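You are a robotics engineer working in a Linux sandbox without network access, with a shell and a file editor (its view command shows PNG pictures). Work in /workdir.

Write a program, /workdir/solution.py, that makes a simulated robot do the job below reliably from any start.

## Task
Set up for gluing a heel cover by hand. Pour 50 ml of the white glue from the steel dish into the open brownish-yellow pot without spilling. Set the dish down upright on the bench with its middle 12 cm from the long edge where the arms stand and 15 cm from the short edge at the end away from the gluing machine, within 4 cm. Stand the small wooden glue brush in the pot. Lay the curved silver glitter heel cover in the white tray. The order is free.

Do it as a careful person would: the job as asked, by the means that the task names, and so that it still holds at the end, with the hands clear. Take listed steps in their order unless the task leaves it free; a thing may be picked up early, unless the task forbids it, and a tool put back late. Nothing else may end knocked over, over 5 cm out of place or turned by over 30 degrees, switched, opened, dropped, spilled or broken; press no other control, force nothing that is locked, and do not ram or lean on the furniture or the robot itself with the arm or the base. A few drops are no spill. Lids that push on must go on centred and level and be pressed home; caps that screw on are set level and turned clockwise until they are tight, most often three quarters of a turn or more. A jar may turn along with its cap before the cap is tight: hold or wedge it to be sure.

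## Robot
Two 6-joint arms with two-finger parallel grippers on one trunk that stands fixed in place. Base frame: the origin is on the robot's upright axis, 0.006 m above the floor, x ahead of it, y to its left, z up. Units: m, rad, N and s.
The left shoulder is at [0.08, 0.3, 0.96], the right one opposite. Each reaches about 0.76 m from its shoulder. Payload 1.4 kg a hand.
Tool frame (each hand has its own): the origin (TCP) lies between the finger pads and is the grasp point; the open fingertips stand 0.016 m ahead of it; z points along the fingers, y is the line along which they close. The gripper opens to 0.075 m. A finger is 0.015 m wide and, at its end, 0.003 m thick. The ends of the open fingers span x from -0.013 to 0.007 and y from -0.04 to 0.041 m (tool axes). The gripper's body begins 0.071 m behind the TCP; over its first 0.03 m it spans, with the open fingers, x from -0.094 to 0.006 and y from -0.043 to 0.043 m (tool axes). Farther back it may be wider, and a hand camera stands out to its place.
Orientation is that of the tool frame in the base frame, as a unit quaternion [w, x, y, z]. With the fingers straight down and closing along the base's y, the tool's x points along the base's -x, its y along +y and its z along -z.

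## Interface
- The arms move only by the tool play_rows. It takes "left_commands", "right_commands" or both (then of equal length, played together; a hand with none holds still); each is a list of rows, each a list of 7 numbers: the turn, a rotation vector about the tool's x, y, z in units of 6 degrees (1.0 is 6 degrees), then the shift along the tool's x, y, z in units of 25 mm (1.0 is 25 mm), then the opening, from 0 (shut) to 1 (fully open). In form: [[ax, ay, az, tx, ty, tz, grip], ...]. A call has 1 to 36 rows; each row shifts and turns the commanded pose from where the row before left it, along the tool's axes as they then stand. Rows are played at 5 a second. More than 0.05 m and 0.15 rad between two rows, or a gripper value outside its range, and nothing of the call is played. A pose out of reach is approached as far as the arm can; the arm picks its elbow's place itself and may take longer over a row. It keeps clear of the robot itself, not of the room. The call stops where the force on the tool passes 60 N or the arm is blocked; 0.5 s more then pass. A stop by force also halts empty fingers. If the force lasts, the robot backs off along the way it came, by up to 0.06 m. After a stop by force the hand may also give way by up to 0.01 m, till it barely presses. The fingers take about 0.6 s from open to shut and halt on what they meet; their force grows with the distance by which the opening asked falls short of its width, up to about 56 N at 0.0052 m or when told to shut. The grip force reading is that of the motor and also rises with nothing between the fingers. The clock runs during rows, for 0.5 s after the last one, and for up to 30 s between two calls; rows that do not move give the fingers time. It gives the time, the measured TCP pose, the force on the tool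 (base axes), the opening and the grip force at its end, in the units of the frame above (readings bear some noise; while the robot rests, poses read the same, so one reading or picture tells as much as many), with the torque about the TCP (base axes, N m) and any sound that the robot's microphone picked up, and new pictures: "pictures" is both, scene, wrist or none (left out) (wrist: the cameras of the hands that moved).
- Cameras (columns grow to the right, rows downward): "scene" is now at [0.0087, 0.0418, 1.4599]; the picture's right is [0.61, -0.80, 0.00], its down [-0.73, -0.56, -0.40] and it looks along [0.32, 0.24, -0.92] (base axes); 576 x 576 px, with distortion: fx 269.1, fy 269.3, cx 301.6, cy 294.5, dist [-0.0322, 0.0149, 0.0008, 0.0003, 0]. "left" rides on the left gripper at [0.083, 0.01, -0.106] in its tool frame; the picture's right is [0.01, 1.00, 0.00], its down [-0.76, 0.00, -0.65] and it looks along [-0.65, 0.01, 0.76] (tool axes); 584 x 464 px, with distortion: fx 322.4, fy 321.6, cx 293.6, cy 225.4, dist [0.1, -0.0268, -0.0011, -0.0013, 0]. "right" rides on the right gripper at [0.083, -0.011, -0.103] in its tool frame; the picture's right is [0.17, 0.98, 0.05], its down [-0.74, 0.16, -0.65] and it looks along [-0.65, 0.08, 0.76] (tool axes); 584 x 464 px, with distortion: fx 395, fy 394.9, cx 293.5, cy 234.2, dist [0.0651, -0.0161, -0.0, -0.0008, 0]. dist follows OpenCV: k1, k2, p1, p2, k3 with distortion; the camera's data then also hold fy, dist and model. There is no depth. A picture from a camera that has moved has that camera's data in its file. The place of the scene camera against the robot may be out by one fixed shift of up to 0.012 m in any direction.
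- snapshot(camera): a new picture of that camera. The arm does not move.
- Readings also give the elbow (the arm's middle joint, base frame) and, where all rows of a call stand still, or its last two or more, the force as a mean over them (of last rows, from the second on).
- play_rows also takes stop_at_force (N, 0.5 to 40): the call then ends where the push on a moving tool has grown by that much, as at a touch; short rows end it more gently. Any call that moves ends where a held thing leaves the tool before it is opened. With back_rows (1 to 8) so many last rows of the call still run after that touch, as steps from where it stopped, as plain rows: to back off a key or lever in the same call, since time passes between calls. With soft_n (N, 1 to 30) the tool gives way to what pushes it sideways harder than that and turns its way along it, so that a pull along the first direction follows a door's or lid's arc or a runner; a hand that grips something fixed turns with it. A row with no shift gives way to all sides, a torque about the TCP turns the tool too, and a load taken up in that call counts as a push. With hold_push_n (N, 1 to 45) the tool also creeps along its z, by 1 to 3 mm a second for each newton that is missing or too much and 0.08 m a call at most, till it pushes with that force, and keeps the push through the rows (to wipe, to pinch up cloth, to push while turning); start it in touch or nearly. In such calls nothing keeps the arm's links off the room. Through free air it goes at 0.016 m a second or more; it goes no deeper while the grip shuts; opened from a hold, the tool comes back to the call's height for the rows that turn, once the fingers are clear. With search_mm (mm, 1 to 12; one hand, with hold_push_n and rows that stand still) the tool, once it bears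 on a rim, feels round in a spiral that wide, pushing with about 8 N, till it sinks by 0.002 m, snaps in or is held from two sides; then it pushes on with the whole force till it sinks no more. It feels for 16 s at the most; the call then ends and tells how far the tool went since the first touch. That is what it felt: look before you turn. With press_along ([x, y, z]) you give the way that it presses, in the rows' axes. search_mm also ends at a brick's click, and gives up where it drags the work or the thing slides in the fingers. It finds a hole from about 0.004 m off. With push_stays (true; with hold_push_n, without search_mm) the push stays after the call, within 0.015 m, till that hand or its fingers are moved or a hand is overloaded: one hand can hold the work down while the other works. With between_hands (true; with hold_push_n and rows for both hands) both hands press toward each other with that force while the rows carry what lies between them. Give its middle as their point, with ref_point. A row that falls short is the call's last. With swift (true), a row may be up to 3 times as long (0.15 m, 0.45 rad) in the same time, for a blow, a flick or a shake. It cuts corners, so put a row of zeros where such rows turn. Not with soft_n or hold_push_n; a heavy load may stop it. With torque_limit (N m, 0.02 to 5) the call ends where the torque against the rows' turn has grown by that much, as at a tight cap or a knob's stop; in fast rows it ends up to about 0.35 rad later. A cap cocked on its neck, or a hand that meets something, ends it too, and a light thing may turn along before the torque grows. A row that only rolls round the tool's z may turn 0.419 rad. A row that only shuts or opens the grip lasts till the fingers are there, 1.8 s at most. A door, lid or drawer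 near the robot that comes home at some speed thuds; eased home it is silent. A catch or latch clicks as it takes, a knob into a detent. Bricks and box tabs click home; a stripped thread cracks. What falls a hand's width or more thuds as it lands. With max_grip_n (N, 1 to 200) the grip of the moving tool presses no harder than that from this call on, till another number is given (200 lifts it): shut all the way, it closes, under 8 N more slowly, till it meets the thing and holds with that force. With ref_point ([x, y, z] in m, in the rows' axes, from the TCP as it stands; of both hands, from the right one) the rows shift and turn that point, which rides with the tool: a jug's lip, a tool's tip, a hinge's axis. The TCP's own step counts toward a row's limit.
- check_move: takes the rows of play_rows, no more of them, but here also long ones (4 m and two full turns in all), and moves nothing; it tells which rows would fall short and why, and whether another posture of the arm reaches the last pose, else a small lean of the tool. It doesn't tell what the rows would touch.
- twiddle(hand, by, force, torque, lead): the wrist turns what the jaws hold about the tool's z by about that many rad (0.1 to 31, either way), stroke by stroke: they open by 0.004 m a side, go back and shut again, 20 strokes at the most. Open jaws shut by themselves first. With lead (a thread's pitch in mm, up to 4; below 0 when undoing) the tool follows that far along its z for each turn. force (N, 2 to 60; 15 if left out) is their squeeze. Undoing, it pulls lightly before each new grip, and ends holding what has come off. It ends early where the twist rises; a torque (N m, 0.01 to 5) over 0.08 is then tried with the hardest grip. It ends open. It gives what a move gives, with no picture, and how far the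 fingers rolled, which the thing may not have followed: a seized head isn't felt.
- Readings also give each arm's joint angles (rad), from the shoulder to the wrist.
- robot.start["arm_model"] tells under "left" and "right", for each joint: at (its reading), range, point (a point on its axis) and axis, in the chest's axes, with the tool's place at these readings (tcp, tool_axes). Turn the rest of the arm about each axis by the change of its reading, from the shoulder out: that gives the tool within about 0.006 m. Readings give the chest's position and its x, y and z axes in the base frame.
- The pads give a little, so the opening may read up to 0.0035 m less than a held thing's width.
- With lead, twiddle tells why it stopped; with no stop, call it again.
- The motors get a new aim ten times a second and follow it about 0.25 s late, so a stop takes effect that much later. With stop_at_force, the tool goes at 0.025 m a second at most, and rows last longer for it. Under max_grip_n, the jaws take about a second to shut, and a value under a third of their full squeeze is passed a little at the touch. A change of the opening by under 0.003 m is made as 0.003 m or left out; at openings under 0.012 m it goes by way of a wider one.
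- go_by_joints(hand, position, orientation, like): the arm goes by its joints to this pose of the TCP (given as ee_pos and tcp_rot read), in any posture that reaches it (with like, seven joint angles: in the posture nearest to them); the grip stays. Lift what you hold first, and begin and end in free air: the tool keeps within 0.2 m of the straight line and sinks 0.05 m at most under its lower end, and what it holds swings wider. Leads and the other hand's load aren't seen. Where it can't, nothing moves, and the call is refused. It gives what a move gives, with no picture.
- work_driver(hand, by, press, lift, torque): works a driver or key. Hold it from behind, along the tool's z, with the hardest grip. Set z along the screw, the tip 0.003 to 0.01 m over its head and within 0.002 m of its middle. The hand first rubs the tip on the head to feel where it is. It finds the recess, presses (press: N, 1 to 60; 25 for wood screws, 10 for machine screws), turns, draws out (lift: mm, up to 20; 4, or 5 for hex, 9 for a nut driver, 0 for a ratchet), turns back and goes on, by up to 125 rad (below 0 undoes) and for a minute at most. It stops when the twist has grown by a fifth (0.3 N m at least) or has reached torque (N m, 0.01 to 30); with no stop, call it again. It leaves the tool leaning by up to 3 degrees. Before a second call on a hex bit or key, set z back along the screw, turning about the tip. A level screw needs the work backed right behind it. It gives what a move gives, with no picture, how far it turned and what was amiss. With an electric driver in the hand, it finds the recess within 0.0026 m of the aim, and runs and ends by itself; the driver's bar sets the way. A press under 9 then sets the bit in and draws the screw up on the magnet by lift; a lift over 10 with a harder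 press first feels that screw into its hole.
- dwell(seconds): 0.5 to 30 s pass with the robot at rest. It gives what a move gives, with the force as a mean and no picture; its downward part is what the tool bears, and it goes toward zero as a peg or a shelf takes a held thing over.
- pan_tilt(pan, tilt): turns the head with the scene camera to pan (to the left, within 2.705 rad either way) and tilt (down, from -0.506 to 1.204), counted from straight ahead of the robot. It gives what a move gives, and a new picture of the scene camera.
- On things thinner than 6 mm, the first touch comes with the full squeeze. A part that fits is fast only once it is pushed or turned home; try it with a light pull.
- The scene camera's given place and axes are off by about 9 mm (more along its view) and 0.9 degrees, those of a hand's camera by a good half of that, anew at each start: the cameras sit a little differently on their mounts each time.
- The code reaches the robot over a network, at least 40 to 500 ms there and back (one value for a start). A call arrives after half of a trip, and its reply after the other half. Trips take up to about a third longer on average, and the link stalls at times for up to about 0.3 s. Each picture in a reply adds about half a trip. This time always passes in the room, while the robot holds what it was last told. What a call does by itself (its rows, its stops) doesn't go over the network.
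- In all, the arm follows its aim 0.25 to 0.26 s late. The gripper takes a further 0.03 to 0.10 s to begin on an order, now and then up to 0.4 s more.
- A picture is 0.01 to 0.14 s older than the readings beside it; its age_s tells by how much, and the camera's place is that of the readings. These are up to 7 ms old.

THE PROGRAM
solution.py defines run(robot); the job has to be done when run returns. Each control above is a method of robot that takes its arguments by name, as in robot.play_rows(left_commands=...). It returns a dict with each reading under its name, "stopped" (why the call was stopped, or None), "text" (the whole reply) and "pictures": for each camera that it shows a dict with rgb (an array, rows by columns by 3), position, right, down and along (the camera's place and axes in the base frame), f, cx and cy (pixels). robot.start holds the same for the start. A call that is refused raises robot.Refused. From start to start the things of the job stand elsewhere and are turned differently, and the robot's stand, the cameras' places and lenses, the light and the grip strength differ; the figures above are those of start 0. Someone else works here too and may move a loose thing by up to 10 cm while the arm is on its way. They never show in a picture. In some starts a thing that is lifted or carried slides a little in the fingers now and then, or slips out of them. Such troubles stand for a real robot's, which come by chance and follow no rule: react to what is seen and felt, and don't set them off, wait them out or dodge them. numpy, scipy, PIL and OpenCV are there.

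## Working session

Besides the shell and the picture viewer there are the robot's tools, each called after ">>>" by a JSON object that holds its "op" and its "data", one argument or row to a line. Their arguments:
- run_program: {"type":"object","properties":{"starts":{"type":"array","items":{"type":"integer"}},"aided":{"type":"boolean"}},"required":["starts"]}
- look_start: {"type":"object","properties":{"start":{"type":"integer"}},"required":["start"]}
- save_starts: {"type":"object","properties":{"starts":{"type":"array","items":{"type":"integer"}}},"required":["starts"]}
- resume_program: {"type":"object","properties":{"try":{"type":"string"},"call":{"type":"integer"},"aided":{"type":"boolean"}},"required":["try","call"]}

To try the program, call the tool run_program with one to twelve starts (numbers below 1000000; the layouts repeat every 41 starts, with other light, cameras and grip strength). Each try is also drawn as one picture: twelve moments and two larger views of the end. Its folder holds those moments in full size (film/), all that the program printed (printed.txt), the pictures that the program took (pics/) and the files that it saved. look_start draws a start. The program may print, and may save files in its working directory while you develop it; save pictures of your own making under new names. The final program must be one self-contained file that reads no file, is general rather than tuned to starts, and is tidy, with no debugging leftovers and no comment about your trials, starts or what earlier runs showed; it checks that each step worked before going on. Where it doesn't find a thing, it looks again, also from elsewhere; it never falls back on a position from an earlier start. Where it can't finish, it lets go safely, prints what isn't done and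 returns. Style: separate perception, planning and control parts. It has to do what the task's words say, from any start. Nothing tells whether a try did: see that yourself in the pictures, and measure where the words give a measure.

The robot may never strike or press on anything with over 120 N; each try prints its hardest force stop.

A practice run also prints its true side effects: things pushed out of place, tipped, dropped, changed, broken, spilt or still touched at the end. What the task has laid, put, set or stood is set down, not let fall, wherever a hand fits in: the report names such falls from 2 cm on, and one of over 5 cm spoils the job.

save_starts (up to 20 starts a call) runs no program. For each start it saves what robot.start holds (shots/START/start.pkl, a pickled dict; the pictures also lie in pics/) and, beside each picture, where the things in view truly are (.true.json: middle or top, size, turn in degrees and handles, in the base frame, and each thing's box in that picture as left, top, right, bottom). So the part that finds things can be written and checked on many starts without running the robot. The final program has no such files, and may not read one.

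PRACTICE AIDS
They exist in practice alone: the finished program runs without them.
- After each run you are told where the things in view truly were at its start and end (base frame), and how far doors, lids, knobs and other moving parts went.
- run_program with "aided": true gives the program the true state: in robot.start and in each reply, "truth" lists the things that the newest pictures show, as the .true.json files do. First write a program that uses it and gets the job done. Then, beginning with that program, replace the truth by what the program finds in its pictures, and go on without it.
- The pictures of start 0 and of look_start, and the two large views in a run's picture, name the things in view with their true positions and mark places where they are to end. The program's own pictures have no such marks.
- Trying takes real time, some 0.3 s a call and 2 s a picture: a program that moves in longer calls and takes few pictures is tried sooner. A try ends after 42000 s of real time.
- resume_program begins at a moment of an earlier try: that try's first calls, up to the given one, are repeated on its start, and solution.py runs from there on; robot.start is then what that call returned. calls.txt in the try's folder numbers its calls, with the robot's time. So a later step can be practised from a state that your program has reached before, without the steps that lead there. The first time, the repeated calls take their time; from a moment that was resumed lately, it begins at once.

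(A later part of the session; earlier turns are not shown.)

View /workdir/tmp/a.png

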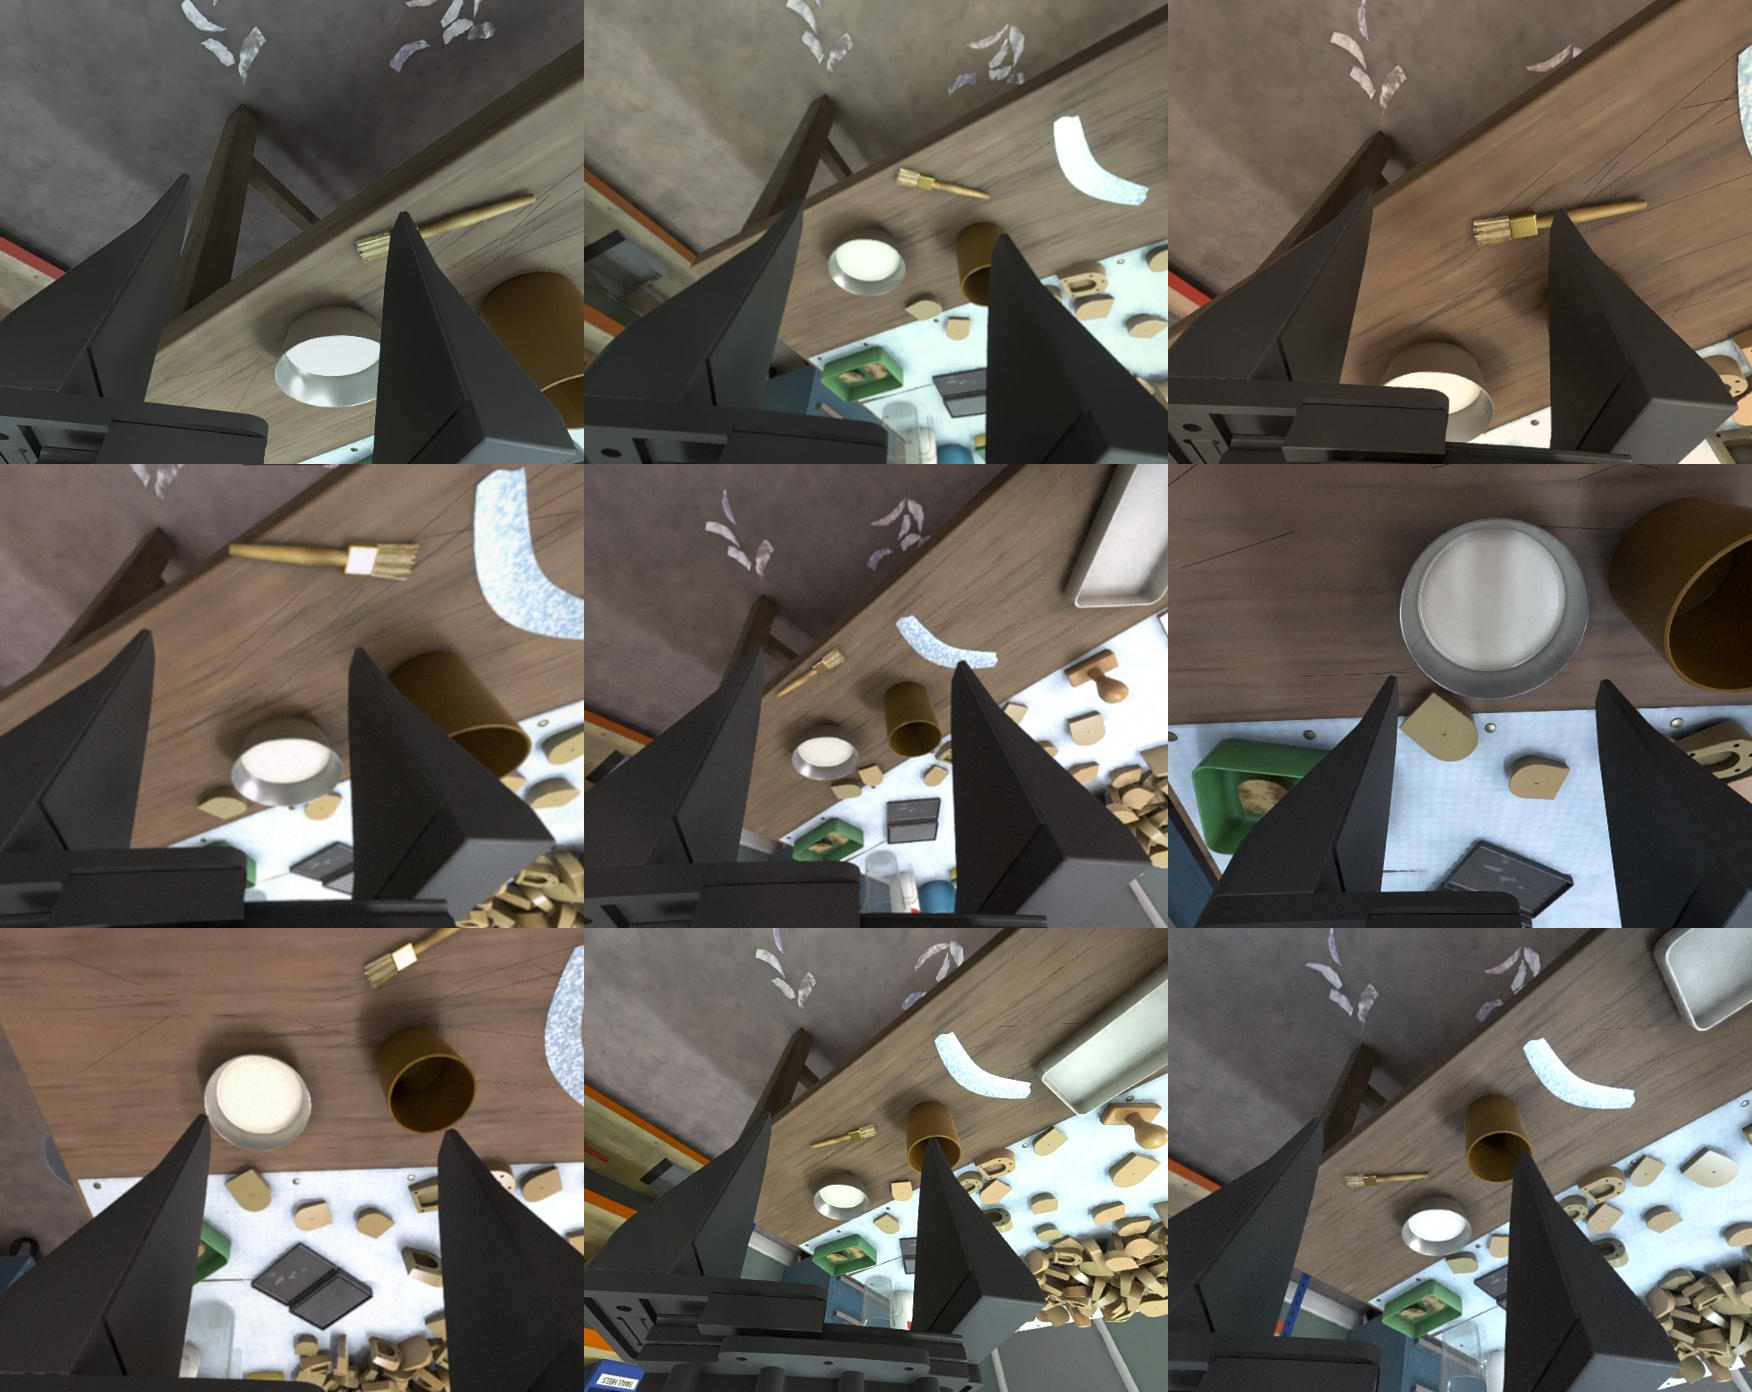

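View /workdir/tmp/b.png

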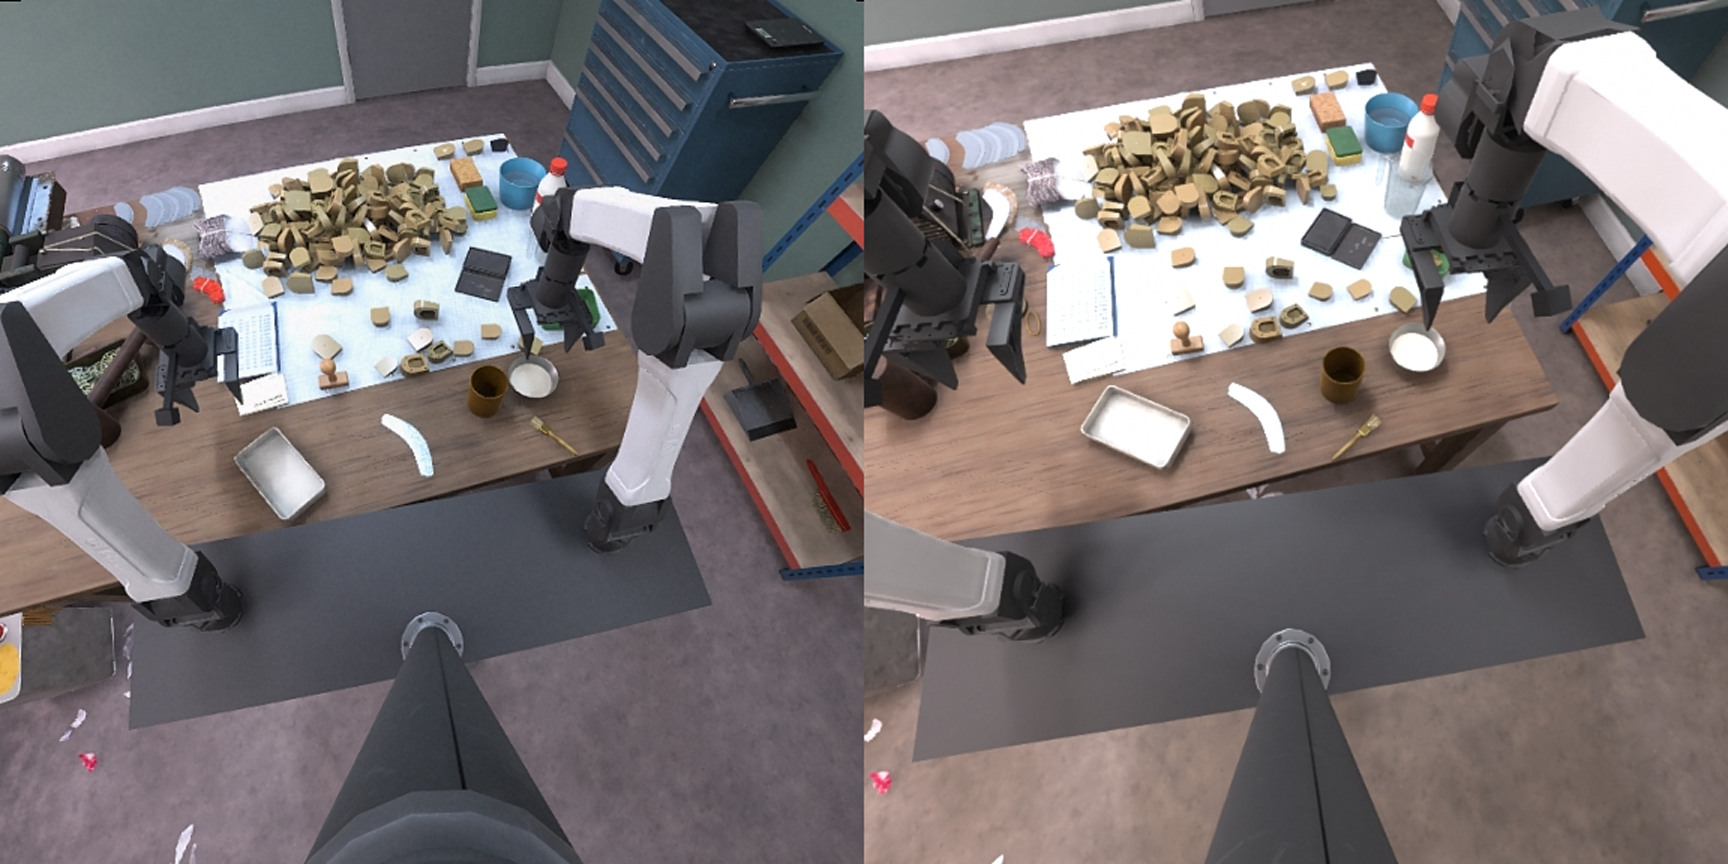

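```bash
mkdir -p /workdir/dev && cd /workdir/dev && cat > base.py <<'E'
import math, pickle, time
import numpy as np, cv2
from scipy.spatial.transform import Rotation
from scipy.optimize import least_squares
np.set_printoptions(precision=4, suppress=True, linewidth=160)
UP = np.array([0., 0., 1.])
def unit(v):
    v = np.asarray(v, float); return v / np.linalg.norm(v)
def rot(v): return Rotation.from_rotvec(v).as_matrix()
def rotvec(R): return Rotation.from_matrix(R).as_rotvec()
def quat(q): return Rotation.from_quat([q[1], q[2], q[3], q[0]]).as_matrix()
def heading(a): return np.array([math.cos(a), math.sin(a), 0.])
DOWN = np.diag([-1., 1., -1.])
def Rz(a): return rot([0, 0, a])
def Ry(a): return rot([0, a, 0])
def Rx(a): return rot([a, 0, 0])
rad = math.radians

class Kin:
    def __init__(s, model, chest):
        s.m = model; s.chest = np.array(chest)
        s.at = np.array(model['at']); s.rng = np.array(model['range'])
        s.pt = np.array(model['point']) + s.chest; s.ax = np.array(model['axis'])
        s.tcp = np.array(model['tcp']) + s.chest; s.R0 = np.array(model['tool_axes']).T
        s.J = [0, 1, 3, 4, 5, 6]
        pt, ax = s.pt, s.ax
        s.l0 = np.linalg.norm((pt[1]-pt[0])[:2]); s.l1 = np.linalg.norm(pt[3]-pt[1]); s.l2 = np.linalg.norm(pt[4]-pt[3])
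        w = pt[5] + ax[5] * ((pt[6]-pt[5]) @ ax[5])
        s.l3 = np.linalg.norm(w-pt[4]); s.w = s.R0.T @ (w - s.tcp)
        s.sign = np.sign([ax[0][2], ax[1][1], ax[3][1], ax[4][1], ax[5] @ s.R0[:,0], ax[6] @ s.R0[:,2]])
        a0 = s.angles(s.tcp, s.R0)
        fr = Rz(a0[0]) @ Ry(a0[1]+a0[2]+a0[3])
        s.sign = np.sign([ax[0][2], ax[1]@fr[:,1], ax[3]@fr[:,1], ax[4]@fr[:,1], ax[5] @ fr[:,0], ax[6] @ s.R0[:,2]])
        s.off = s.at[s.J] - s.sign * a0
    def fk(s, q):
        R = np.eye(3); t = np.zeros(3)
        for j in s.J:
            Q = rot(s.ax[j] * (q[j]-s.at[j])); t = t + R @ (s.pt[j] - Q @ s.pt[j]); R = R @ Q
        return R @ s.tcp + t, R @ s.R0
    def angles(s, p, R):
        w = p + R @ s.w - s.pt[0] * [1,1,0] - s.pt[1]*[0,0,1]
        az = math.atan2(w[1], w[0]); M = Rz(-az) @ R
        pitch = math.atan2(M[0,2], M[2,2]) % (2*math.pi); yaw = -math.asin(np.clip(M[1,2],-1,1)); roll = math.atan2(M[1,0], M[1,1])
        r = math.hypot(w[0], w[1]) - s.l0 - s.l3*math.sin(pitch); h = w[2] - s.l3*math.cos(pitch)
        c = (r*r+h*h-s.l1**2-s.l2**2)/(2*s.l1*s.l2)
        if abs(c) > 1: return None
        e = math.acos(c); sh = math.atan2(r, h) - math.atan2(s.l2*math.sin(e), s.l1+s.l2*c)
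        return np.array([az, sh, e, pitch-sh-e, yaw, roll])
    def ik(s, p, R):
        a = s.angles(p, R)
        if a is None: return None
        q = np.zeros(7); q[s.J] = s.off + s.sign*a
        return q
    def margin(s, p, R):
        a = s.angles(p, R)
        if a is None: return -1.
        q = s.off + s.sign*a; r = s.rng[s.J]
        return min((q-r[:,0]).min(), (r[:,1]-q).min(), a[2]-0.2)

class Cam:
    def __init__(s, d):
        s.rgb = np.asarray(d['rgb']); s.p = np.array(d['position'], float)
        M = np.array([d['right'], d['down'], d['along']], float).T
        u, _, v = np.linalg.svd(M); s.R = u @ v
        s.K = np.array([[d['f'],0,d['cx']],[0,d.get('fy',d['f']),d['cy']],[0,0,1.]]); s.dist = np.array(d.get('dist',[0]*5), float)
    def proj(s, P):
        c = (np.asarray(P, float) - s.p) @ s.R
        x = c[...,0]/c[...,2]; y = c[...,1]/c[...,2]; k1,k2,p1,p2,k3 = s.dist
        r2 = np.minimum(x*x+y*y, 3.5); g = 1+r2*(k1+r2*(k2+r2*k3))
        return np.stack([s.K[0,0]*(x*g+2*p1*x*y+p2*(r2+2*x*x))+s.K[0,2], s.K[1,1]*(y*g+p1*(r2+2*y*y)+2*p2*x*y)+s.K[1,2]], -1)
    def rays(s, px):
        n = cv2.undistortPoints(np.asarray(px, float).reshape(-1,1,2), s.K, s.dist).reshape(-1,2)
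        return np.c_[n, np.ones(len(n))] @ s.R.T
    def onz(s, px, z):
        d = s.rays(px); return s.p + d * ((z - s.p[2]) / d[:,2:3])

class Bot:
    def __init__(s, robot):
        s.r = robot; s.last = robot.start; s.log = [('start', robot.start)]
        st = robot.start
        if 'arm_model' in st: s.kin = {h: Kin(st['arm_model'][h], st['chest position']) for h in ('left','right')}
        s.cmd = {h: s.pose(h) for h in ('left','right')}
        s.grip = {h: 1.0 if st[h+'_grip_width'] > 0.02 else 0. for h in ('left','right')}
        s.T = {}; s.note(st)
    def note(s, o):
        t = o.get('truth')
        if t:
            for x in (t['things'] if isinstance(t, dict) else t): s.T[x['name']] = x
    def pose(s, h): return np.array(s.last[h+'_ee_pos']), quat(s.last[h+'_tcp_rot'])
    def call(s, name, tag='', **k):
        o = getattr(s.r, name)(**k)
        if 'left_ee_pos' in o: s.last = o
        o = dict(o); o['cmd'] = dict(s.cmd); o['last'] = {k: v for k, v in s.last.items() if k not in ('pictures','truth','text')}
        s.log.append((tag or name, o)); s.note(o); return o
    def path(s, h, poses, grip=None, tag='', v=0.03, w=0.12, hold=0, **k):
        if grip is not None: s.grip[h] = grip
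        p, R = s.cmd[h]; rows = []
        for P, Q in poses:
            P = np.asarray(P, float); rv = rotvec(R.T @ Q); n = max(1, math.ceil(max(np.linalg.norm(P-p)/v, np.linalg.norm(rv)/w)-1e-6)); d = (P-p)/n
            for i in range(n):
                rows.append([*(rv/n/rad(6)), *(R.T @ d/0.025), s.grip[h]]); R = R @ rot(rv/n)
            p = P
        rows += [[0]*6+[s.grip[h]]]*hold
        s.cmd[h] = (p, R); pics = k.pop('pictures', None)
        while rows:
            part, rows = rows[:36], rows[36:]
            kk = dict(k)
            if pics and not rows: kk['pictures'] = pics
            o = s.call('play_rows', tag, **{h+'_commands': [[float(x) for x in r] for r in part]}, **kk)
            if o['stopped']: break
        a, B = s.pose(h)
        print(f"{tag:10s} t={o['clock']:.1f} pos", a, 'err mm', ((a-p)*1000).round(1), 'deg', np.degrees(rotvec(B @ R.T)).round(1), 'F', o[h+'_ft_force'], 'g', o[h+'_grip_width'], o[h+'_finger_force'], o['stopped'] or '')
        return o
    def move(s, h, p, R=None, **k): return s.path(h, [(p, s.cmd[h][1] if R is None else R)], **k)
    def save(s): pickle.dump(s.log, open('log.pkl', 'wb'))
E
cat > t_kin.py <<'E'
from base import *
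for s in [0,1,5,36]:
    d=pickle.load(open(f'../shots/{s}/start.pkl','rb'))
    for h in ('left','right'):
        k=Kin(d['arm_model'][h],d['chest position'])
        print(k.l0,k.l1,k.l2,k.l3,k.w,k.sign,k.off, d[h+'_tcp_rot'])
        q=k.at+np.random.uniform(-.4,.4,7); q[2]=0
        print('   ',k.ik(*k.fk(q))-q)
for s in range(0,40,2):
    d=pickle.load(open(f'../shots/{s}/start.pkl','rb'))
    h='right';c=Cam(d['pictures'][h]);R=quat(d[h+'_tcp_rot']);print(s,R.T@(c.p-d[h+'_ee_pos']),R.T@c.R[:,2],R.T@c.R[:,0],d[h+'_tcp_rot'])
E
python3 t_kin.py
```

```text
0.020000000000000004 0.2639914581951469 0.2521823546563082 0.07398423924274045 [-0.044  -0.     -0.1663] [-1.  1.  1.  1. -1. -1.] [ 0.     -0.0003  0.2407 -0.2405  1.5707  0.0001] [0.0, 0.001, 1.0, -0.003]
    [ 0.      0.      0.     -0.0001  0.0001 -0.     -0.    ]
0.020000000000000004 0.2639909468144694 0.25228097431237256 0.0739980922479792 [-0.044   0.     -0.1663] [1. 1. 1. 1. 1. 1.] [-0.0001  0.0002  0.2401 -0.2403  1.5707 -0.    ] [0.003, -0.001, 1.0, 0.003]
    [-0.  0.  0.  0. -0. -0. -0.]
0.020021238722916217 0.26395812167842087 0.2521559438125542 0.07397454400569257 [-0.0441  0.     -0.1663] [-1.  1.  1.  1. -1. -1.] [ 0.0001 -0.0002  0.2406 -0.2403  1.5708  0.0001] [0.004, 0.002, 1.0, -0.001]
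    [ 0.      0.      0.     -0.     -0.      0.0001 -0.    ]
0.020041207548448767 0.2640089013650864 0.2522383991385927 0.07404249361208141 [-0.044   0.     -0.1663] [1. 1. 1. 1. 1. 1.] [ 0.0001  0.0002  0.2398 -0.2403  1.5708  0.    ] [-0.006, 0.001, 1.0, 0.002]
    [-0. -0.  0.  0. -0.  0.  0.]
0.020021238722916217 0.26397526399267035 0.25227136183086657 0.07397321526738876 [-0.044   0.     -0.1663] [-1.  1.  1.  1. -1. -1.] [-0.      0.0002  0.2398 -0.24    1.5708 -0.0001] [0.005, 0.001, 1.0, -0.005]
    [-0.     -0.      0.      0.0001 -0.      0.     -0.    ]
0.020006249023742574 0.2640137307035375 0.25221669254829265 0.07394212748212685 [-0.044  -0.     -0.1663] [1. 1. 1. 1. 1. 1.] [-0.0001  0.0001  0.2399 -0.2399  1.5708 -0.0001] [0.0, 0.002, 1.0, -0.005]
    [ 0. -0.  0.  0. -0.  0.  0.]
0.020000249998437525 0.2639914581951469 0.2522257124085489 0.07404264073643337 [-0.044  -0.     -0.1663] [-1.  1.  1.  1. -1. -1.] [-0.      0.      0.2403 -0.2404  1.5709  0.    ] [0.003, 0.004, 1.0, 0.003]
    [-0. -0.  0. -0.  0. -0.  0.]
0.01994843352245988 0.26406086419611663 0.2522888424009274 0.07399876528009797 [-0.044  -0.0001 -0.1663] [1. 1. 1. 1. 1. 1.] [ 0.     -0.0001  0.2402 -0.2401  1.5708  0.0001] [-0.003, 0.001, 1.0, 0.003]
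    [-0. -0.  0.  0. -0. -0.  0.]
0 [ 0.0819 -0.0095 -0.1029] [-0.6487  0.0748  0.7574] [0.1669 0.9849 0.0457] [0.003, -0.001, 1.0, 0.003]
2 [ 0.0784 -0.0016 -0.1046] [-0.6041  0.0962  0.7911] [ 0.0772  0.9951 -0.0621] [-0.007, -0.001, 1.0, -0.004]
4 [ 0.0841 -0.0021 -0.1048] [-0.582   0.0619  0.8108] [0.123  0.9923 0.0125] [0.002, -0.005, 1.0, 0.003]
6 [ 0.0728 -0.0105 -0.0999] [-0.6454  0.132   0.7524] [ 0.1247  0.9899 -0.0667] [-0.004, -0.002, 1.0, 0.001]
8 [ 0.0818 -0.0075 -0.1022] [-0.613   0.0515  0.7884] [ 0.076   0.9971 -0.006 ] [-0.006, -0.001, 1.0, 0.003]
10 [ 0.0847 -0.0129 -0.1037] [-0.5721  0.0371  0.8193] [0.0926 0.9955 0.0196] [0.0, 0.0, 1.0, 0.003]
12 [ 0.0756 -0.0128 -0.101 ] [-0.5623  0.0707  0.8239] [ 0.1132  0.9935 -0.008 ] [-0.002, -0.001, 1.0, 0.003]
14 [ 0.0787 -0.0037 -0.1021] [-0.596  -0.0013  0.8029] [0.1435 0.9837 0.1081] [-0.002, 0.0, 1.0, -0.003]
16 [ 0.0847 -0.0122 -0.1024] [-0.5909  0.0933  0.8013] [0.1895 0.9816 0.0255] [0.0, -0.002, 1.0, -0.001]
18 [ 0.083  -0.0006 -0.103 ] [-0.6595  0.117   0.7425] [0.1878 0.9821 0.012 ] [0.01, 0.0, 1.0, 0.003]
20 [ 0.0784 -0.0076 -0.1005] [-0.5379  0.084   0.8388] [ 0.1345  0.9908 -0.013 ] [0.001, -0.004, 1.0, 0.003]
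22 [ 0.0771 -0.0124 -0.1027] [-0.5536  0.0253  0.8324] [ 0.0223  0.9996 -0.0156] [0.003, -0.001, 1.0, 0.003]
24 [ 0.0775 -0.0054 -0.1034] [-0.6784  0.0222  0.7344] [0.1219 0.9891 0.0827] [-0.001, -0.004, 1.0, 0.004]
26 [ 0.0798 -0.0071 -0.1048] [-0.6059  0.1192  0.7866] [ 0.0745  0.9929 -0.0931] [0.001, -0.003, 1.0, -0.004]
28 [ 0.0775 -0.0064 -0.1008] [-0.6088  0.0355  0.7925] [0.0699 0.9975 0.009 ] [0.005, 0.001, 1.0, 0.005]
30 [ 0.0844 -0.0097 -0.1035] [-0.6023  0.0167  0.7981] [0.1105 0.9919 0.0627] [0.005, -0.001, 1.0, 0.003]
32 [ 0.079  -0.0039 -0.0997] [-0.6602  0.0331  0.7503] [ 0.0454  0.999  -0.0042] [0.0, 0.001, 1.0, 0.003]
34 [ 0.0821 -0.0021 -0.1   ] [-0.661   0.0536  0.7485] [ 0.0125  0.9981 -0.0604] [0.005, -0.004, 1.0, -0.012]
36 [ 0.0865 -0.0049 -0.1031] [-0.5316  0.1191  0.8386] [ 0.1713  0.9847 -0.0312] [-0.003, 0.001, 1.0, 0.003]
38 [ 0.0752 -0.0105 -0.1022] [-0.6788  0.0166  0.7341] [0.1185 0.9891 0.0872] [-0.004, 0.001, 1.0, -0.003]
```

```bash
cd /workdir/dev && cat > e1.py <<'E'
def view_pose(b, h, target, dist, az, el, roll=0.):
    c = Cam(b.r.start['pictures'][h]); p0 = np.array(b.r.start[h+'_ee_pos']); R0 = quat(b.r.start[h+'_tcp_rot'])
    tc = R0.T @ (c.p - p0)
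    R = Rz(az) @ Ry(-el) @ DOWN
    d = R @ unit([-0.45, 0, 0.89])
    return np.asarray(target) - d*dist - R @ tc, R
def run(robot):
    b = Bot(robot)
    try: go(b)
    finally: b.save()
def go(b):
    h = 'right'; T = b.T
    print(T['steel glue dish'], T['yellow glue pot'])
    for i in range(3): o = b.path(h, [], hold=2, tag='zero')
    print(o['text'])
    b.move('left', [0.25, 0.42, 1.06], Rz(.5) @ DOWN)
    b.move(h, b.cmd[h][0]*[1,1,0]+[0,0,1.03], DOWN)
    b.move(h, [0.2, -0.56, 1.03], Rz(-1.0) @ DOWN)
    pot = np.array(T['yellow glue pot']['centre']); dish = np.array(T['steel glue dish']['centre']); zb = T['steel glue dish']['foot_top_z'][0]
    b.call('pan_tilt', pan=math.atan2(pot[1], pot[0]), tilt=1.0)
    for az, el, d in [(0,0,.3),(0,-.4,.25),(0,-.4,.17),(0,0,.18),(-.8,0,.18),(0,.5,.2),(0,.9,.26),(.8,0,.2)]:
        p, R = view_pose(b, h, dish, d, az, el)
        print('margin', b.kin[h].margin(p, R))
        if b.kin[h].margin(p, R) > 0.02: b.move(h, p, R, hold=2, pictures='wrist', tag='dish')
    b.move(h, b.cmd[h][0]+[0,0,.08])
    for az, el, d in [(0.5,-.4,.26),(1.2,0,.24)]:
        p, R = view_pose(b, h, pot, d, az, el)
        print('margin', b.kin[h].margin(p, R))
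        if b.kin[h].margin(p, R) > 0.02: b.move(h, p, R, hold=2, pictures='wrist', tag='pot')
    cv = T['long glitter heel cover']; print(cv)
    oc = np.array(cv['own_corners']); c = np.array(cv['centre']); L = unit(oc[1]-oc[2])
    n = unit((oc[0]+oc[3]-oc[1]-oc[2]))
    a = math.atan2(L[1], L[0]) - math.pi/2
    a = (a - 0.7 + math.pi/2) % math.pi - math.pi/2 + 0.7
    R = Rz(a) @ DOWN; g = c + n*0.006
    b.move(h, g + [0,0,.16], R, grip=0.55)
    b.move(h, g + [0,0,.1], R, hold=2, pictures='wrist', tag='cover')
    b.move(h, g + [0,0,.04], R, hold=2, pictures='wrist', tag='cover')
    for i in range(12):
        o = b.move(h, g + [0,0,.036-0.004*i], R, tag='down', hold=2)
    b.move(h, g + [0,0,.04], R, hold=2)
    o = b.move(h, g + [0,0,-.01], R, stop_at_force=5, v=0.004, tag='touch'); print(o['text'])
    o = b.path(h, [], hold=2, tag='zero', pictures='wrist')
    o = b.path(h, [], hold=4, tag='push', hold_push_n=5); print(o['text'])
    o = b.path(h, [], hold=6, grip=0, tag='pinch', hold_push_n=5, pictures='wrist'); print(o['text'])
    b.cmd[h] = b.pose(h)
    b.move(h, b.cmd[h][0]+[0,0,.03], pictures='wrist')
    b.move(h, b.cmd[h][0]+[0,0,.1], pictures='both')
    print(T['long glitter heel cover'])
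    tr = T['white work tray']; t = np.array(tr['centre'])
    a = rad(tr['yaw']) - math.pi/2
    a = (a - 1.0 + math.pi/2) % math.pi - math.pi/2 + 1.0
    R = rot(np.cross(UP, -heading(1.05))*0.3) @ Rz(a) @ DOWN
    print('margin', b.kin[h].margin(t+[0,0,.1], R), b.kin[h].margin(t+[0,0,.02], R))
    b.move(h, t+[0,0,.12], R, pictures='both')
    b.move(h, t+[0,0,.02], R, v=0.01, pictures='both')
    print(T['long glitter heel cover'])
    b.path(h, [], hold=4, grip=0.5)
    b.move(h, t+[0,0,.12], R, pictures='both')
    print(T['long glitter heel cover'])
E
cat base.py e1.py > ../solution.py
```

```text
(no output)
```

>>> {"op": "run_program", "data": {
  "starts": [28],
  "aided": true
}}

```text
start 28: the program ran to its end; ended at 82 s after 41 calls; force stops 0; side effects: none; picture: runs/003_start28/film.png
truly, at the start (base frame, m): steel glue dish middle [0.419, -0.294, 0.738], turned 2.0 degrees; yellow glue pot middle [0.377, -0.148, 0.76], turned 111.0 degrees; bench back strip top [0.334, 0.156, 0.718], turned 97.0 degrees; glue brush middle [0.273, -0.156, 0.723], turned -55.0 degrees; long glitter heel cover middle [0.343, 0.001, 0.719], its own corners [[0.382, -0.002, 0.719], [0.392, 0.052, 0.719], [0.272, -0.011, 0.719], [0.323, -0.033, 0.719]], 100% lying open; white work tray middle [0.343, 0.21, 0.733], turned 58.0 degrees; batch card middle [0.495, 0.293, 0.727], turned 106.0 degrees; glued block of batch cards middle [0.492, 0.287, 0.723], turned 99.0 degrees; medium shoe heel middle [0.544, -0.302, 0.729], turned 37.0 degrees; rubber stamp middle [0.498, 0.118, 0.758], turned 92.0 degrees; small shoe heel middle [0.579, -0.228, 0.728], turned -71.0 degrees; medium shoe heel middle [0.534, -0.085, 0.725], turned 118.0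 degrees; small shoe heel middle [0.584, -0.151, 0.728], turned -123.0 degrees; large shoe heel middle [0.511, -0.029, 0.726], turned 100.0 degrees; tally sheet middle [0.624, 0.32, 0.732], its own corners [[0.714, 0.263, 0.731], [0.708, 0.387, 0.731], [0.534, 0.378, 0.732], [0.54, 0.254, 0.731]], 100% lying open; wooden mallet middle [0.604, 0.554, 0.77], turned 158.0 degrees
truly, at the end (base frame, m): steel glue dish middle [0.419, -0.294, 0.738], turned 2.0 degrees; yellow glue pot middle [0.377, -0.148, 0.76], turned 111.0 degrees; bench back strip top [0.334, 0.156, 0.718], turned 97.0 degrees; glue brush middle [0.273, -0.156, 0.723], turned -55.0 degrees; long glitter heel cover middle [0.346, -0.001, 0.719], its own corners [[0.385, -0.003, 0.719], [0.395, 0.052, 0.719], [0.275, -0.013, 0.719], [0.326, -0.034, 0.719]], 100% lying open; white work tray middle [0.333, 0.191, 0.733], turned 57.0 degrees; rubber stamp middle [0.498, 0.118, 0.758], turned 92.0 degrees; glued block of batch cards middle [0.492, 0.287, 0.723], turned 99.0 degrees; batch card middle [0.495, 0.293, 0.727], turned 106.0 degrees; small shoe heel middle [0.51, 0.032, 0.728], turned -59.0 degrees; large shoe heel middle [0.604, 0.128, 0.731], turned 21.0 degrees; large shoe heel middle [0.511, -0.029, 0.726], turned 100.0 degrees; tally sheet middle [0.624, 0.32, 0.732], its own corners [[0.714, 0.263, 0.731], [0.708, 0.387, 0.731], [0.534, 0.378, 0.732], [0.54, 0.254, 0.731]], 100% lying open; medium shoe heel middle [0.58, -0.028, 0.729], turned -78.0 degrees; tally book middle [0.64, 0.321, 0.726], turned 93.0 degrees; medium shoe heel middle [0.534, -0.085, 0.725], turned 118.0 degrees
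07, -0.27]
left_moment: [0.0, 0.03, -0.01]
left_grip_width: 0.075
left_finger_force: 0.0
left_joint angles: [-0.281, 0.003, 0.0, 1.611, 1.527, 1.569, -0.019]
left_elbow: [0.08, 0.3059, 1.2239]
right_ee_pos: [0.3227, 0.02, 0.7356]
right_tcp_rot: [-0.003, 0.869, -0.494, 0.005]
right_ft_force: [-3.8, -3.9, 5.7]
right_mean force: [-3.51, -4.32, 5.94]
right_moment: [-0.02, 0.04, 0.02]
right_grip_width: 0.0
right_finger_force: 32.4
right_joint angles: [0.983, 0.895, 0.0, 1.55, 0.689, 1.58, -1.126]
right_elbow: [0.185, -0.1119, 1.1252]
right joints allow a turn about the tool's z of: [3.316, -0.873]
chest position: [-0.0001, 0.0001, 0.9599]
chest axes: [[1.0, 0.0, 0.0001], [0.0, 1.0, 0.0], [-0.0001, 0.0, 1.0]]
head pan, tilt: [-0.372, 1.0]
           t=66.5 pos [0.3183 0.0134 0.7445] err mm [ -4.4  -6.6 -21.1] deg [-1.6  1.2  0.1] F [1.0, 2.4, -3.9] g 0.0 32.1 
           t=68.4 pos [0.3225 0.015  0.8449] err mm [ -0.2  -5.  -20.7] deg [-1.1  0.8 -0. ] F [-2.4, -1.9, -2.8] g 0.0 33.3 
{'name': 'long glitter heel cover', 'centre': [0.346, -0.001, 0.719], 'corners': [[0.271, -0.024, 0.719], [0.274, -0.035, 0.719], [0.414, 0.041, 0.719], [0.406, 0.049, 0.719]], 'top_z': 0.719, 'own_corners': [[0.385, -0.003, 0.719], [0.395, 0.052, 0.719], [0.275, -0.013, 0.719], [0.326, -0.034, 0.719]], 'lies_open': 1.0}
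margin 0.2668410837262059 0.41246169172898467
           t=74.2 pos [0.3429 0.2079 0.8428] err mm [ -0.1  -2.1 -10.2] deg [-0.   0.5  0.4] F [-7.9, -12.9, -1.2] g 0.0 33.0 
           t=77.4 pos [0.3422 0.2123 0.7486] err mm [-0.8  2.3 -4.4] deg [0.7 0.3 0.3] F [-4.7, -7.3, 3.2] g 0.0 32.8 
{'name': 'long glitter heel cover', 'centre': [0.346, -0.001, 0.719], 'corners': [[0.271, -0.024, 0.719], [0.274, -0.035, 0.719], [0.414, 0.041, 0.719], [0.406, 0.049, 0.719]], 'top_z': 0.719, 'own_corners': [[0.385, -0.003, 0.719], [0.395, 0.052, 0.719], [0.275, -0.013, 0.719], [0.326, -0.034, 0.719]], 'lies_open': 1.0}
           t=79.6 pos [0.3469 0.2199 0.7543] err mm [3.9 9.9 1.3] deg [ 2.7 -0.7  0.4] F [-0.4, 0.1, 2.5] g 0.038 0.1 
           t=81.2 pos [0.3425 0.208  0.8296] err mm [ -0.5  -2.  -23.4] deg [-0.4  1.1  0.4] F [-2.4, -5.5, -0.6] g 0.038 0.0 
{'name': 'long glitter heel cover', 'centre': [0.346, -0.001, 0.719], 'corners': [[0.271, -0.024, 0.719], [0.274, -0.035, 0.719], [0.414, 0.041, 0.719], [0.406, 0.049, 0.719]], 'top_z': 0.719, 'own_corners': [[0.385, -0.003, 0.719], [0.395, 0.052, 0.719], [0.275, -0.013, 0.719], [0.326, -0.034, 0.719]], 'lies_open': 1.0}
```

```bash
cd /workdir/runs/003_start28; ls . pics; grep -v -E '^(left_|chest|head|right_|clock|right joints)' printed.txt | cut -c1-200 | head -60
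```

```text
.:
calls.txt
film
film.png
log.pkl
pics
printed.txt
solution.py

pics:
000_left.json
000_left.png
000_right.json
000_right.png
000_scene.json
000_scene.png
008_scene.json
008_scene.png
009_right.json
009_right.png
010_right.json
010_right.png
012_right.json
012_right.png
013_right.json
013_right.png
015_right.json
015_right.png
016_right.json
016_right.png
019_right.json
019_right.png
022_right.json
022_right.png
023_right.json
023_right.png
042_right.json
042_right.png
045_right.json
045_right.png
046_right.json
046_right.png
047_right.json
047_right.png
047_scene.json
047_scene.png
048_right.json
048_right.png
048_scene.json
048_scene.png
049_right.json
049_right.png
049_scene.json
049_scene.png
051_right.json
051_right.png
051_scene.json
051_scene.png
{'name': 'steel glue dish', 'centre': [0.419, -0.294, 0.738], 'size': [0.101, 0.098, 0.04], 'yaw': 2.0, 'tilt': 0, 'foot_top_z': [0.718, 0.758]} {'name': 'yellow glue pot', 'centre': [0.377, -0.148, 0
zero       t=1.1 pos [ 0.3085 -0.2474  1.0126] err mm [ 0.1 -0.1  0. ] deg [0. 0. 0.] F [-0.9, -0.2, -0.7] g 0.075 0.1 
zero       t=2.4 pos [ 0.3085 -0.2474  1.0126] err mm [ 0.1 -0.1  0. ] deg [0. 0. 0.] F [-0.7, 1.0, 0.5] g 0.075 0.0 
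zero       t=3.6 pos [ 0.3085 -0.2474  1.0126] err mm [ 0.1 -0.1  0. ] deg [0. 0. 0.] F [0.3, -0.8, -0.4] g 0.075 0.1 
           t=5.3 pos [0.2757 0.3629 1.0331] err mm [ 25.7 -57.1 -26.9] deg [ -0.1  -0.1 -13.7] F [3.6, 1.7, 2.0] g 0.075 0.1 
           t=6.3 pos [ 0.3087 -0.2471  1.0292] err mm [ 0.3  0.2 -0.8] deg [ 0.6 -0.9 -0.1] F [-3.8, -1.2, -2.2] g 0.075 0.0 
           t=9.6 pos [ 0.2056 -0.5446  1.0278] err mm [ 5.6 15.4 -2.2] deg [-1.7 -0.7  3.8] F [-1.9, 3.4, -2.9] g 0.075 0.0 
margin 0.4688630456629539
dish       t=14.9 pos [ 0.3493 -0.2653  0.9031] err mm [-11.8  22.3  -1.8] deg [ 0.1 -0.2  2.9] F [-5.0, -0.3, -0.8] g 0.075 0.0 
margin -0.15854654572943572
margin 0.044277692358555054
dish       t=17.4 pos [ 0.432  -0.2611  0.7848] err mm [-7.5 26.5  0.3] deg [-0.4 -1.2  3.2] F [-3.7, 0.4, 0.3] g 0.075 0.0 
margin 0.7444309102340867
dish       t=19.6 pos [ 0.4045 -0.261   0.7915] err mm [-10.8  26.6  -6.3] deg [0.  0.6 3.4] F [4.8, 0.8, -1.4] g 0.075 0.0 
margin 0.7624386063700701
dish       t=22.5 pos [ 0.4098 -0.258   0.7922] err mm [-11.2  28.9  -5.6] deg [-0.3  0.2  3.7] F [6.4, 0.6, -2.0] g 0.075 0.1 
margin 0.5778602588820618
dish       t=25.5 pos [ 0.3614 -0.2653  0.7954] err mm [-9.2 22.3 -4.6] deg [-0.5  0.5  2.4] F [3.6, -0.3, -1.7] g 0.075 0.1 
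margin -0.12823615219715556
margin 0.7361182271623838
dish       t=28.5 pos [ 0.3963 -0.2737  0.8166] err mm [-9.3 25.   1. ] deg [ 0.3 -0.6  2.6] F [-3.9, -1.0, 0.9] g 0.075 0.2 
           t=30.1 pos [ 0.3924 -0.2728  0.8881] err mm [-13.2  25.9  -7.5] deg [-0.2  0.7  2.8] F [4.1, -0.4, -1.6] g 0.075 0.0 
margin -0.22157312365041948
margin 0.5700708551654112
pot        t=32.4 pos [ 0.3449 -0.1537  0.8738] err mm [-15.   20.7   0.5] deg [-0.   0.3  2.7] F [1.8, 1.1, 0.5] g 0.075 0.1 
{'name': 'long glitter heel cover', 'centre': [0.343, 0.001, 0.719], 'corners': [[0.268, -0.022, 0.719], [0.271, -0.033, 0.719], [0.412, 0.041, 0.719], [0.404, 0.049, 0.719]], 'top_z': 0.719, 'own_cor
           t=35.0 pos [0.322  0.0177 0.8787] err mm [-23.8  22.   -0.3] deg [ 0.3 -0.6  2.6] F [-4.0, -8.1, -1.6] g 0.041 0.1 
cover      t=36.7 pos [0.3223 0.0188 0.8194] err mm [-23.5  23.1   0.4] deg [ 0.5 -0.6  3. ] F [-1.8, -1.8, 1.3] g 0.041 0.0 
cover      t=38.5 pos [0.3222 0.0184 0.7597] err mm [-23.6  22.7   0.7] deg [ 0.3 -0.4  3. ] F [-1.9, -4.3, 1.8] g 0.041 0.1 
down       t=40.1 pos [0.3215 0.0184 0.7558] err mm [-24.3  22.7   0.8] deg [ 0.1 -0.5  3.1] F [-1.6, -1.4, 1.5] g 0.041 0.1 
down       t=41.5 pos [0.321  0.0192 0.7526] err mm [-24.8  23.5   1.6] deg [ 0.2 -0.4  3.2] F [-1.4, -2.4, 1.4] g 0.041 0.0 
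down       t=43.0 pos [0.3209 0.0192 0.7476] err mm [-24.9  23.5   0.6] deg [ 0.1 -0.3  3.2] F [-0.3, -2.0, 1.3] g 0.041 0.1 
down       t=44.5 pos [0.3217 0.0193 0.744 ] err mm [-24.1  23.6   1. ] deg [ 0.1 -0.5  3.1] F [-1.0, 0.2, 1.5] g 0.041 0.0 
down       t=45.9 pos [0.3219 0.0204 0.7413] err mm [-23.9  24.7   2.3] deg [ 0.3 -0.6  3.2] F [0.2, 0.5, 0.8] g 0.041 0.2 
down       t=47.4 pos [0.3222 0.0203 0.7382] err mm [-23.6  24.6   3.2] deg [ 0.3 -0.6  3.1] F [-2.3, -0.5, 1.9] g 0.0409 0.0 
down       t=48.8 pos [0.3224 0.0203 0.7379] err mm [-23.4  24.6   6.9] deg [ 0.3 -0.6  3.1] F [-1.5, -1.5, 3.1] g 0.0409 0.0 
down       t=50.2 pos [0.3226 0.0201 0.737 ] err mm [-23.2  24.4  10. ] deg [ 0.2 -0.5  3.1] F [-3.0, -3.5, 5.5] g 0.0409 0.0 
down       t=51.7 pos [0.3239 0.0208 0.7368] err mm [-21.9  25.1  13.8] deg [ 0.2 -0.9  3.1] F [-3.6, -3.9, 6.7] g 0.0408 0.1 
down       t=53.2 pos [0.3242 0.0205 0.7364] err mm [-21.6  24.8  17.4] deg [ 0.2 -0.9  3.1] F [-4.2, -3.1, 8.9] g 0.0408 0.1 
down       t=54.6 pos [0.3245 0.0206 0.7362] err mm [-21.3  24.9  21.2] deg [-0.  -1.2  3.1] F [-4.3, -3.4, 10.7] g 0.0408 0.1 
down       t=56.1 pos [0.3257 0.0211 0.7357] err mm [-20.1  25.4  24.7] deg [-0.1 -1.4  3.1] F [-4.0, -3.4, 12.9] g 0.0407 0.1 
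           t=57.7 pos [0.3205 0.0152 0.7481] err mm [-25.3  19.5 -10.9] deg [-1.3 -0.4  3.2] F [2.1, 2.3, -1.8] g 0.041 0.1 
touch      t=59.8 pos [0.3229 0.018  0.7425] err mm [-22.9  22.3  33.5] deg [-0.4 -0.9  3.2] F [0.8, 1.9, -1.0] g 0.041 0.1 stopped in row 6 (right hand): the force on the tool changed by as much as w
stopped in row 6 (right hand): the force on the tool changed by as much as was asked; the commanded pose now lies on the row's line, as far along as the tool got
zero       t=61.1 pos [0.3222 0.0169 0.7427] err mm [-23.6  21.2  33.7] deg [-0.7 -0.8  3.2] F [1.1, 1.2, -1.9] g 0.041 0.1 
push       t=62.9 pos [0.3241 0.0197 0.7394] err mm [-21.7  24.   30.4] deg [-0.  -1.2  3.2] F [0.2, 0.7, 1.4] g 0.041 0.1 
pinch      t=65.3 pos [0.3227 0.02   0.7356] err mm [-23.1  24.3  26.6] deg [-0.  -0.7  3.1] F [-3.8, -3.9, 5.7] g 0.0 32.4 
           t=66.5 pos [0.3183 0.0134 0.7445] err mm [ -4.4  -6.6 -21.1] deg [-1.6  1.2  0.1] F [1.0, 2.4, -3.9] g 0.0 32.1 
           t=68.4 pos [0.3225 0.015  0.8449] err mm [ -0.2  -5.  -20.7] deg [-1.1  0.8 -0. ] F [-2.4, -1.9, -2.8] g 0.0 33.3 
{'name': 'long glitter heel cover', 'centre': [0.346, -0.001, 0.719], 'corners': [[0.271, -0.024, 0.719], [0.274, -0.035, 0.719], [0.414, 0.041, 0.719], [0.406, 0.049, 0.719]], 'top_z': 0.719, 'own_co
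margin 0.2668410837262059 0.41246169172898467
           t=74.2 pos [0.3429 0.2079 0.8428] err mm [ -0.1  -2.1 -10.2] deg [-0.   0.5  0.4] F [-7.9, -12.9, -1.2] g 0.0 33.0 
           t=77.4 pos [0.3422 0.2123 0.7486] err mm [-0.8  2.3 -4.4] deg [0.7 0.3 0.3] F [-4.7, -7.3, 3.2] g 0.0 32.8 
{'name': 'long glitter heel cover', 'centre': [0.346, -0.001, 0.719], 'corners': [[0.271, -0.024, 0.719], [0.274, -0.035, 0.719], [0.414, 0.041, 0.719], [0.406, 0.049, 0.719]], 'top_z': 0.719, 'own_co
           t=79.6 pos [0.3469 0.2199 0.7543] err mm [3.9 9.9 1.3] deg [ 2.7 -0.7  0.4] F [-0.4, 0.1, 2.5] g 0.038 0.1 
           t=81.2 pos [0.3425 0.208  0.8296] err mm [ -0.5  -2.  -23.4] deg [-0.4  1.1  0.4] F [-2.4, -5.5, -0.6] g 0.038 0.0 
{'name': 'long glitter heel cover', 'centre': [0.346, -0.001, 0.719], 'corners': [[0.271, -0.024, 0.719], [0.274, -0.035, 0.719], [0.414, 0.041, 0.719], [0.406, 0.049, 0.719]], 'top_z': 0.719, 'own_co
```

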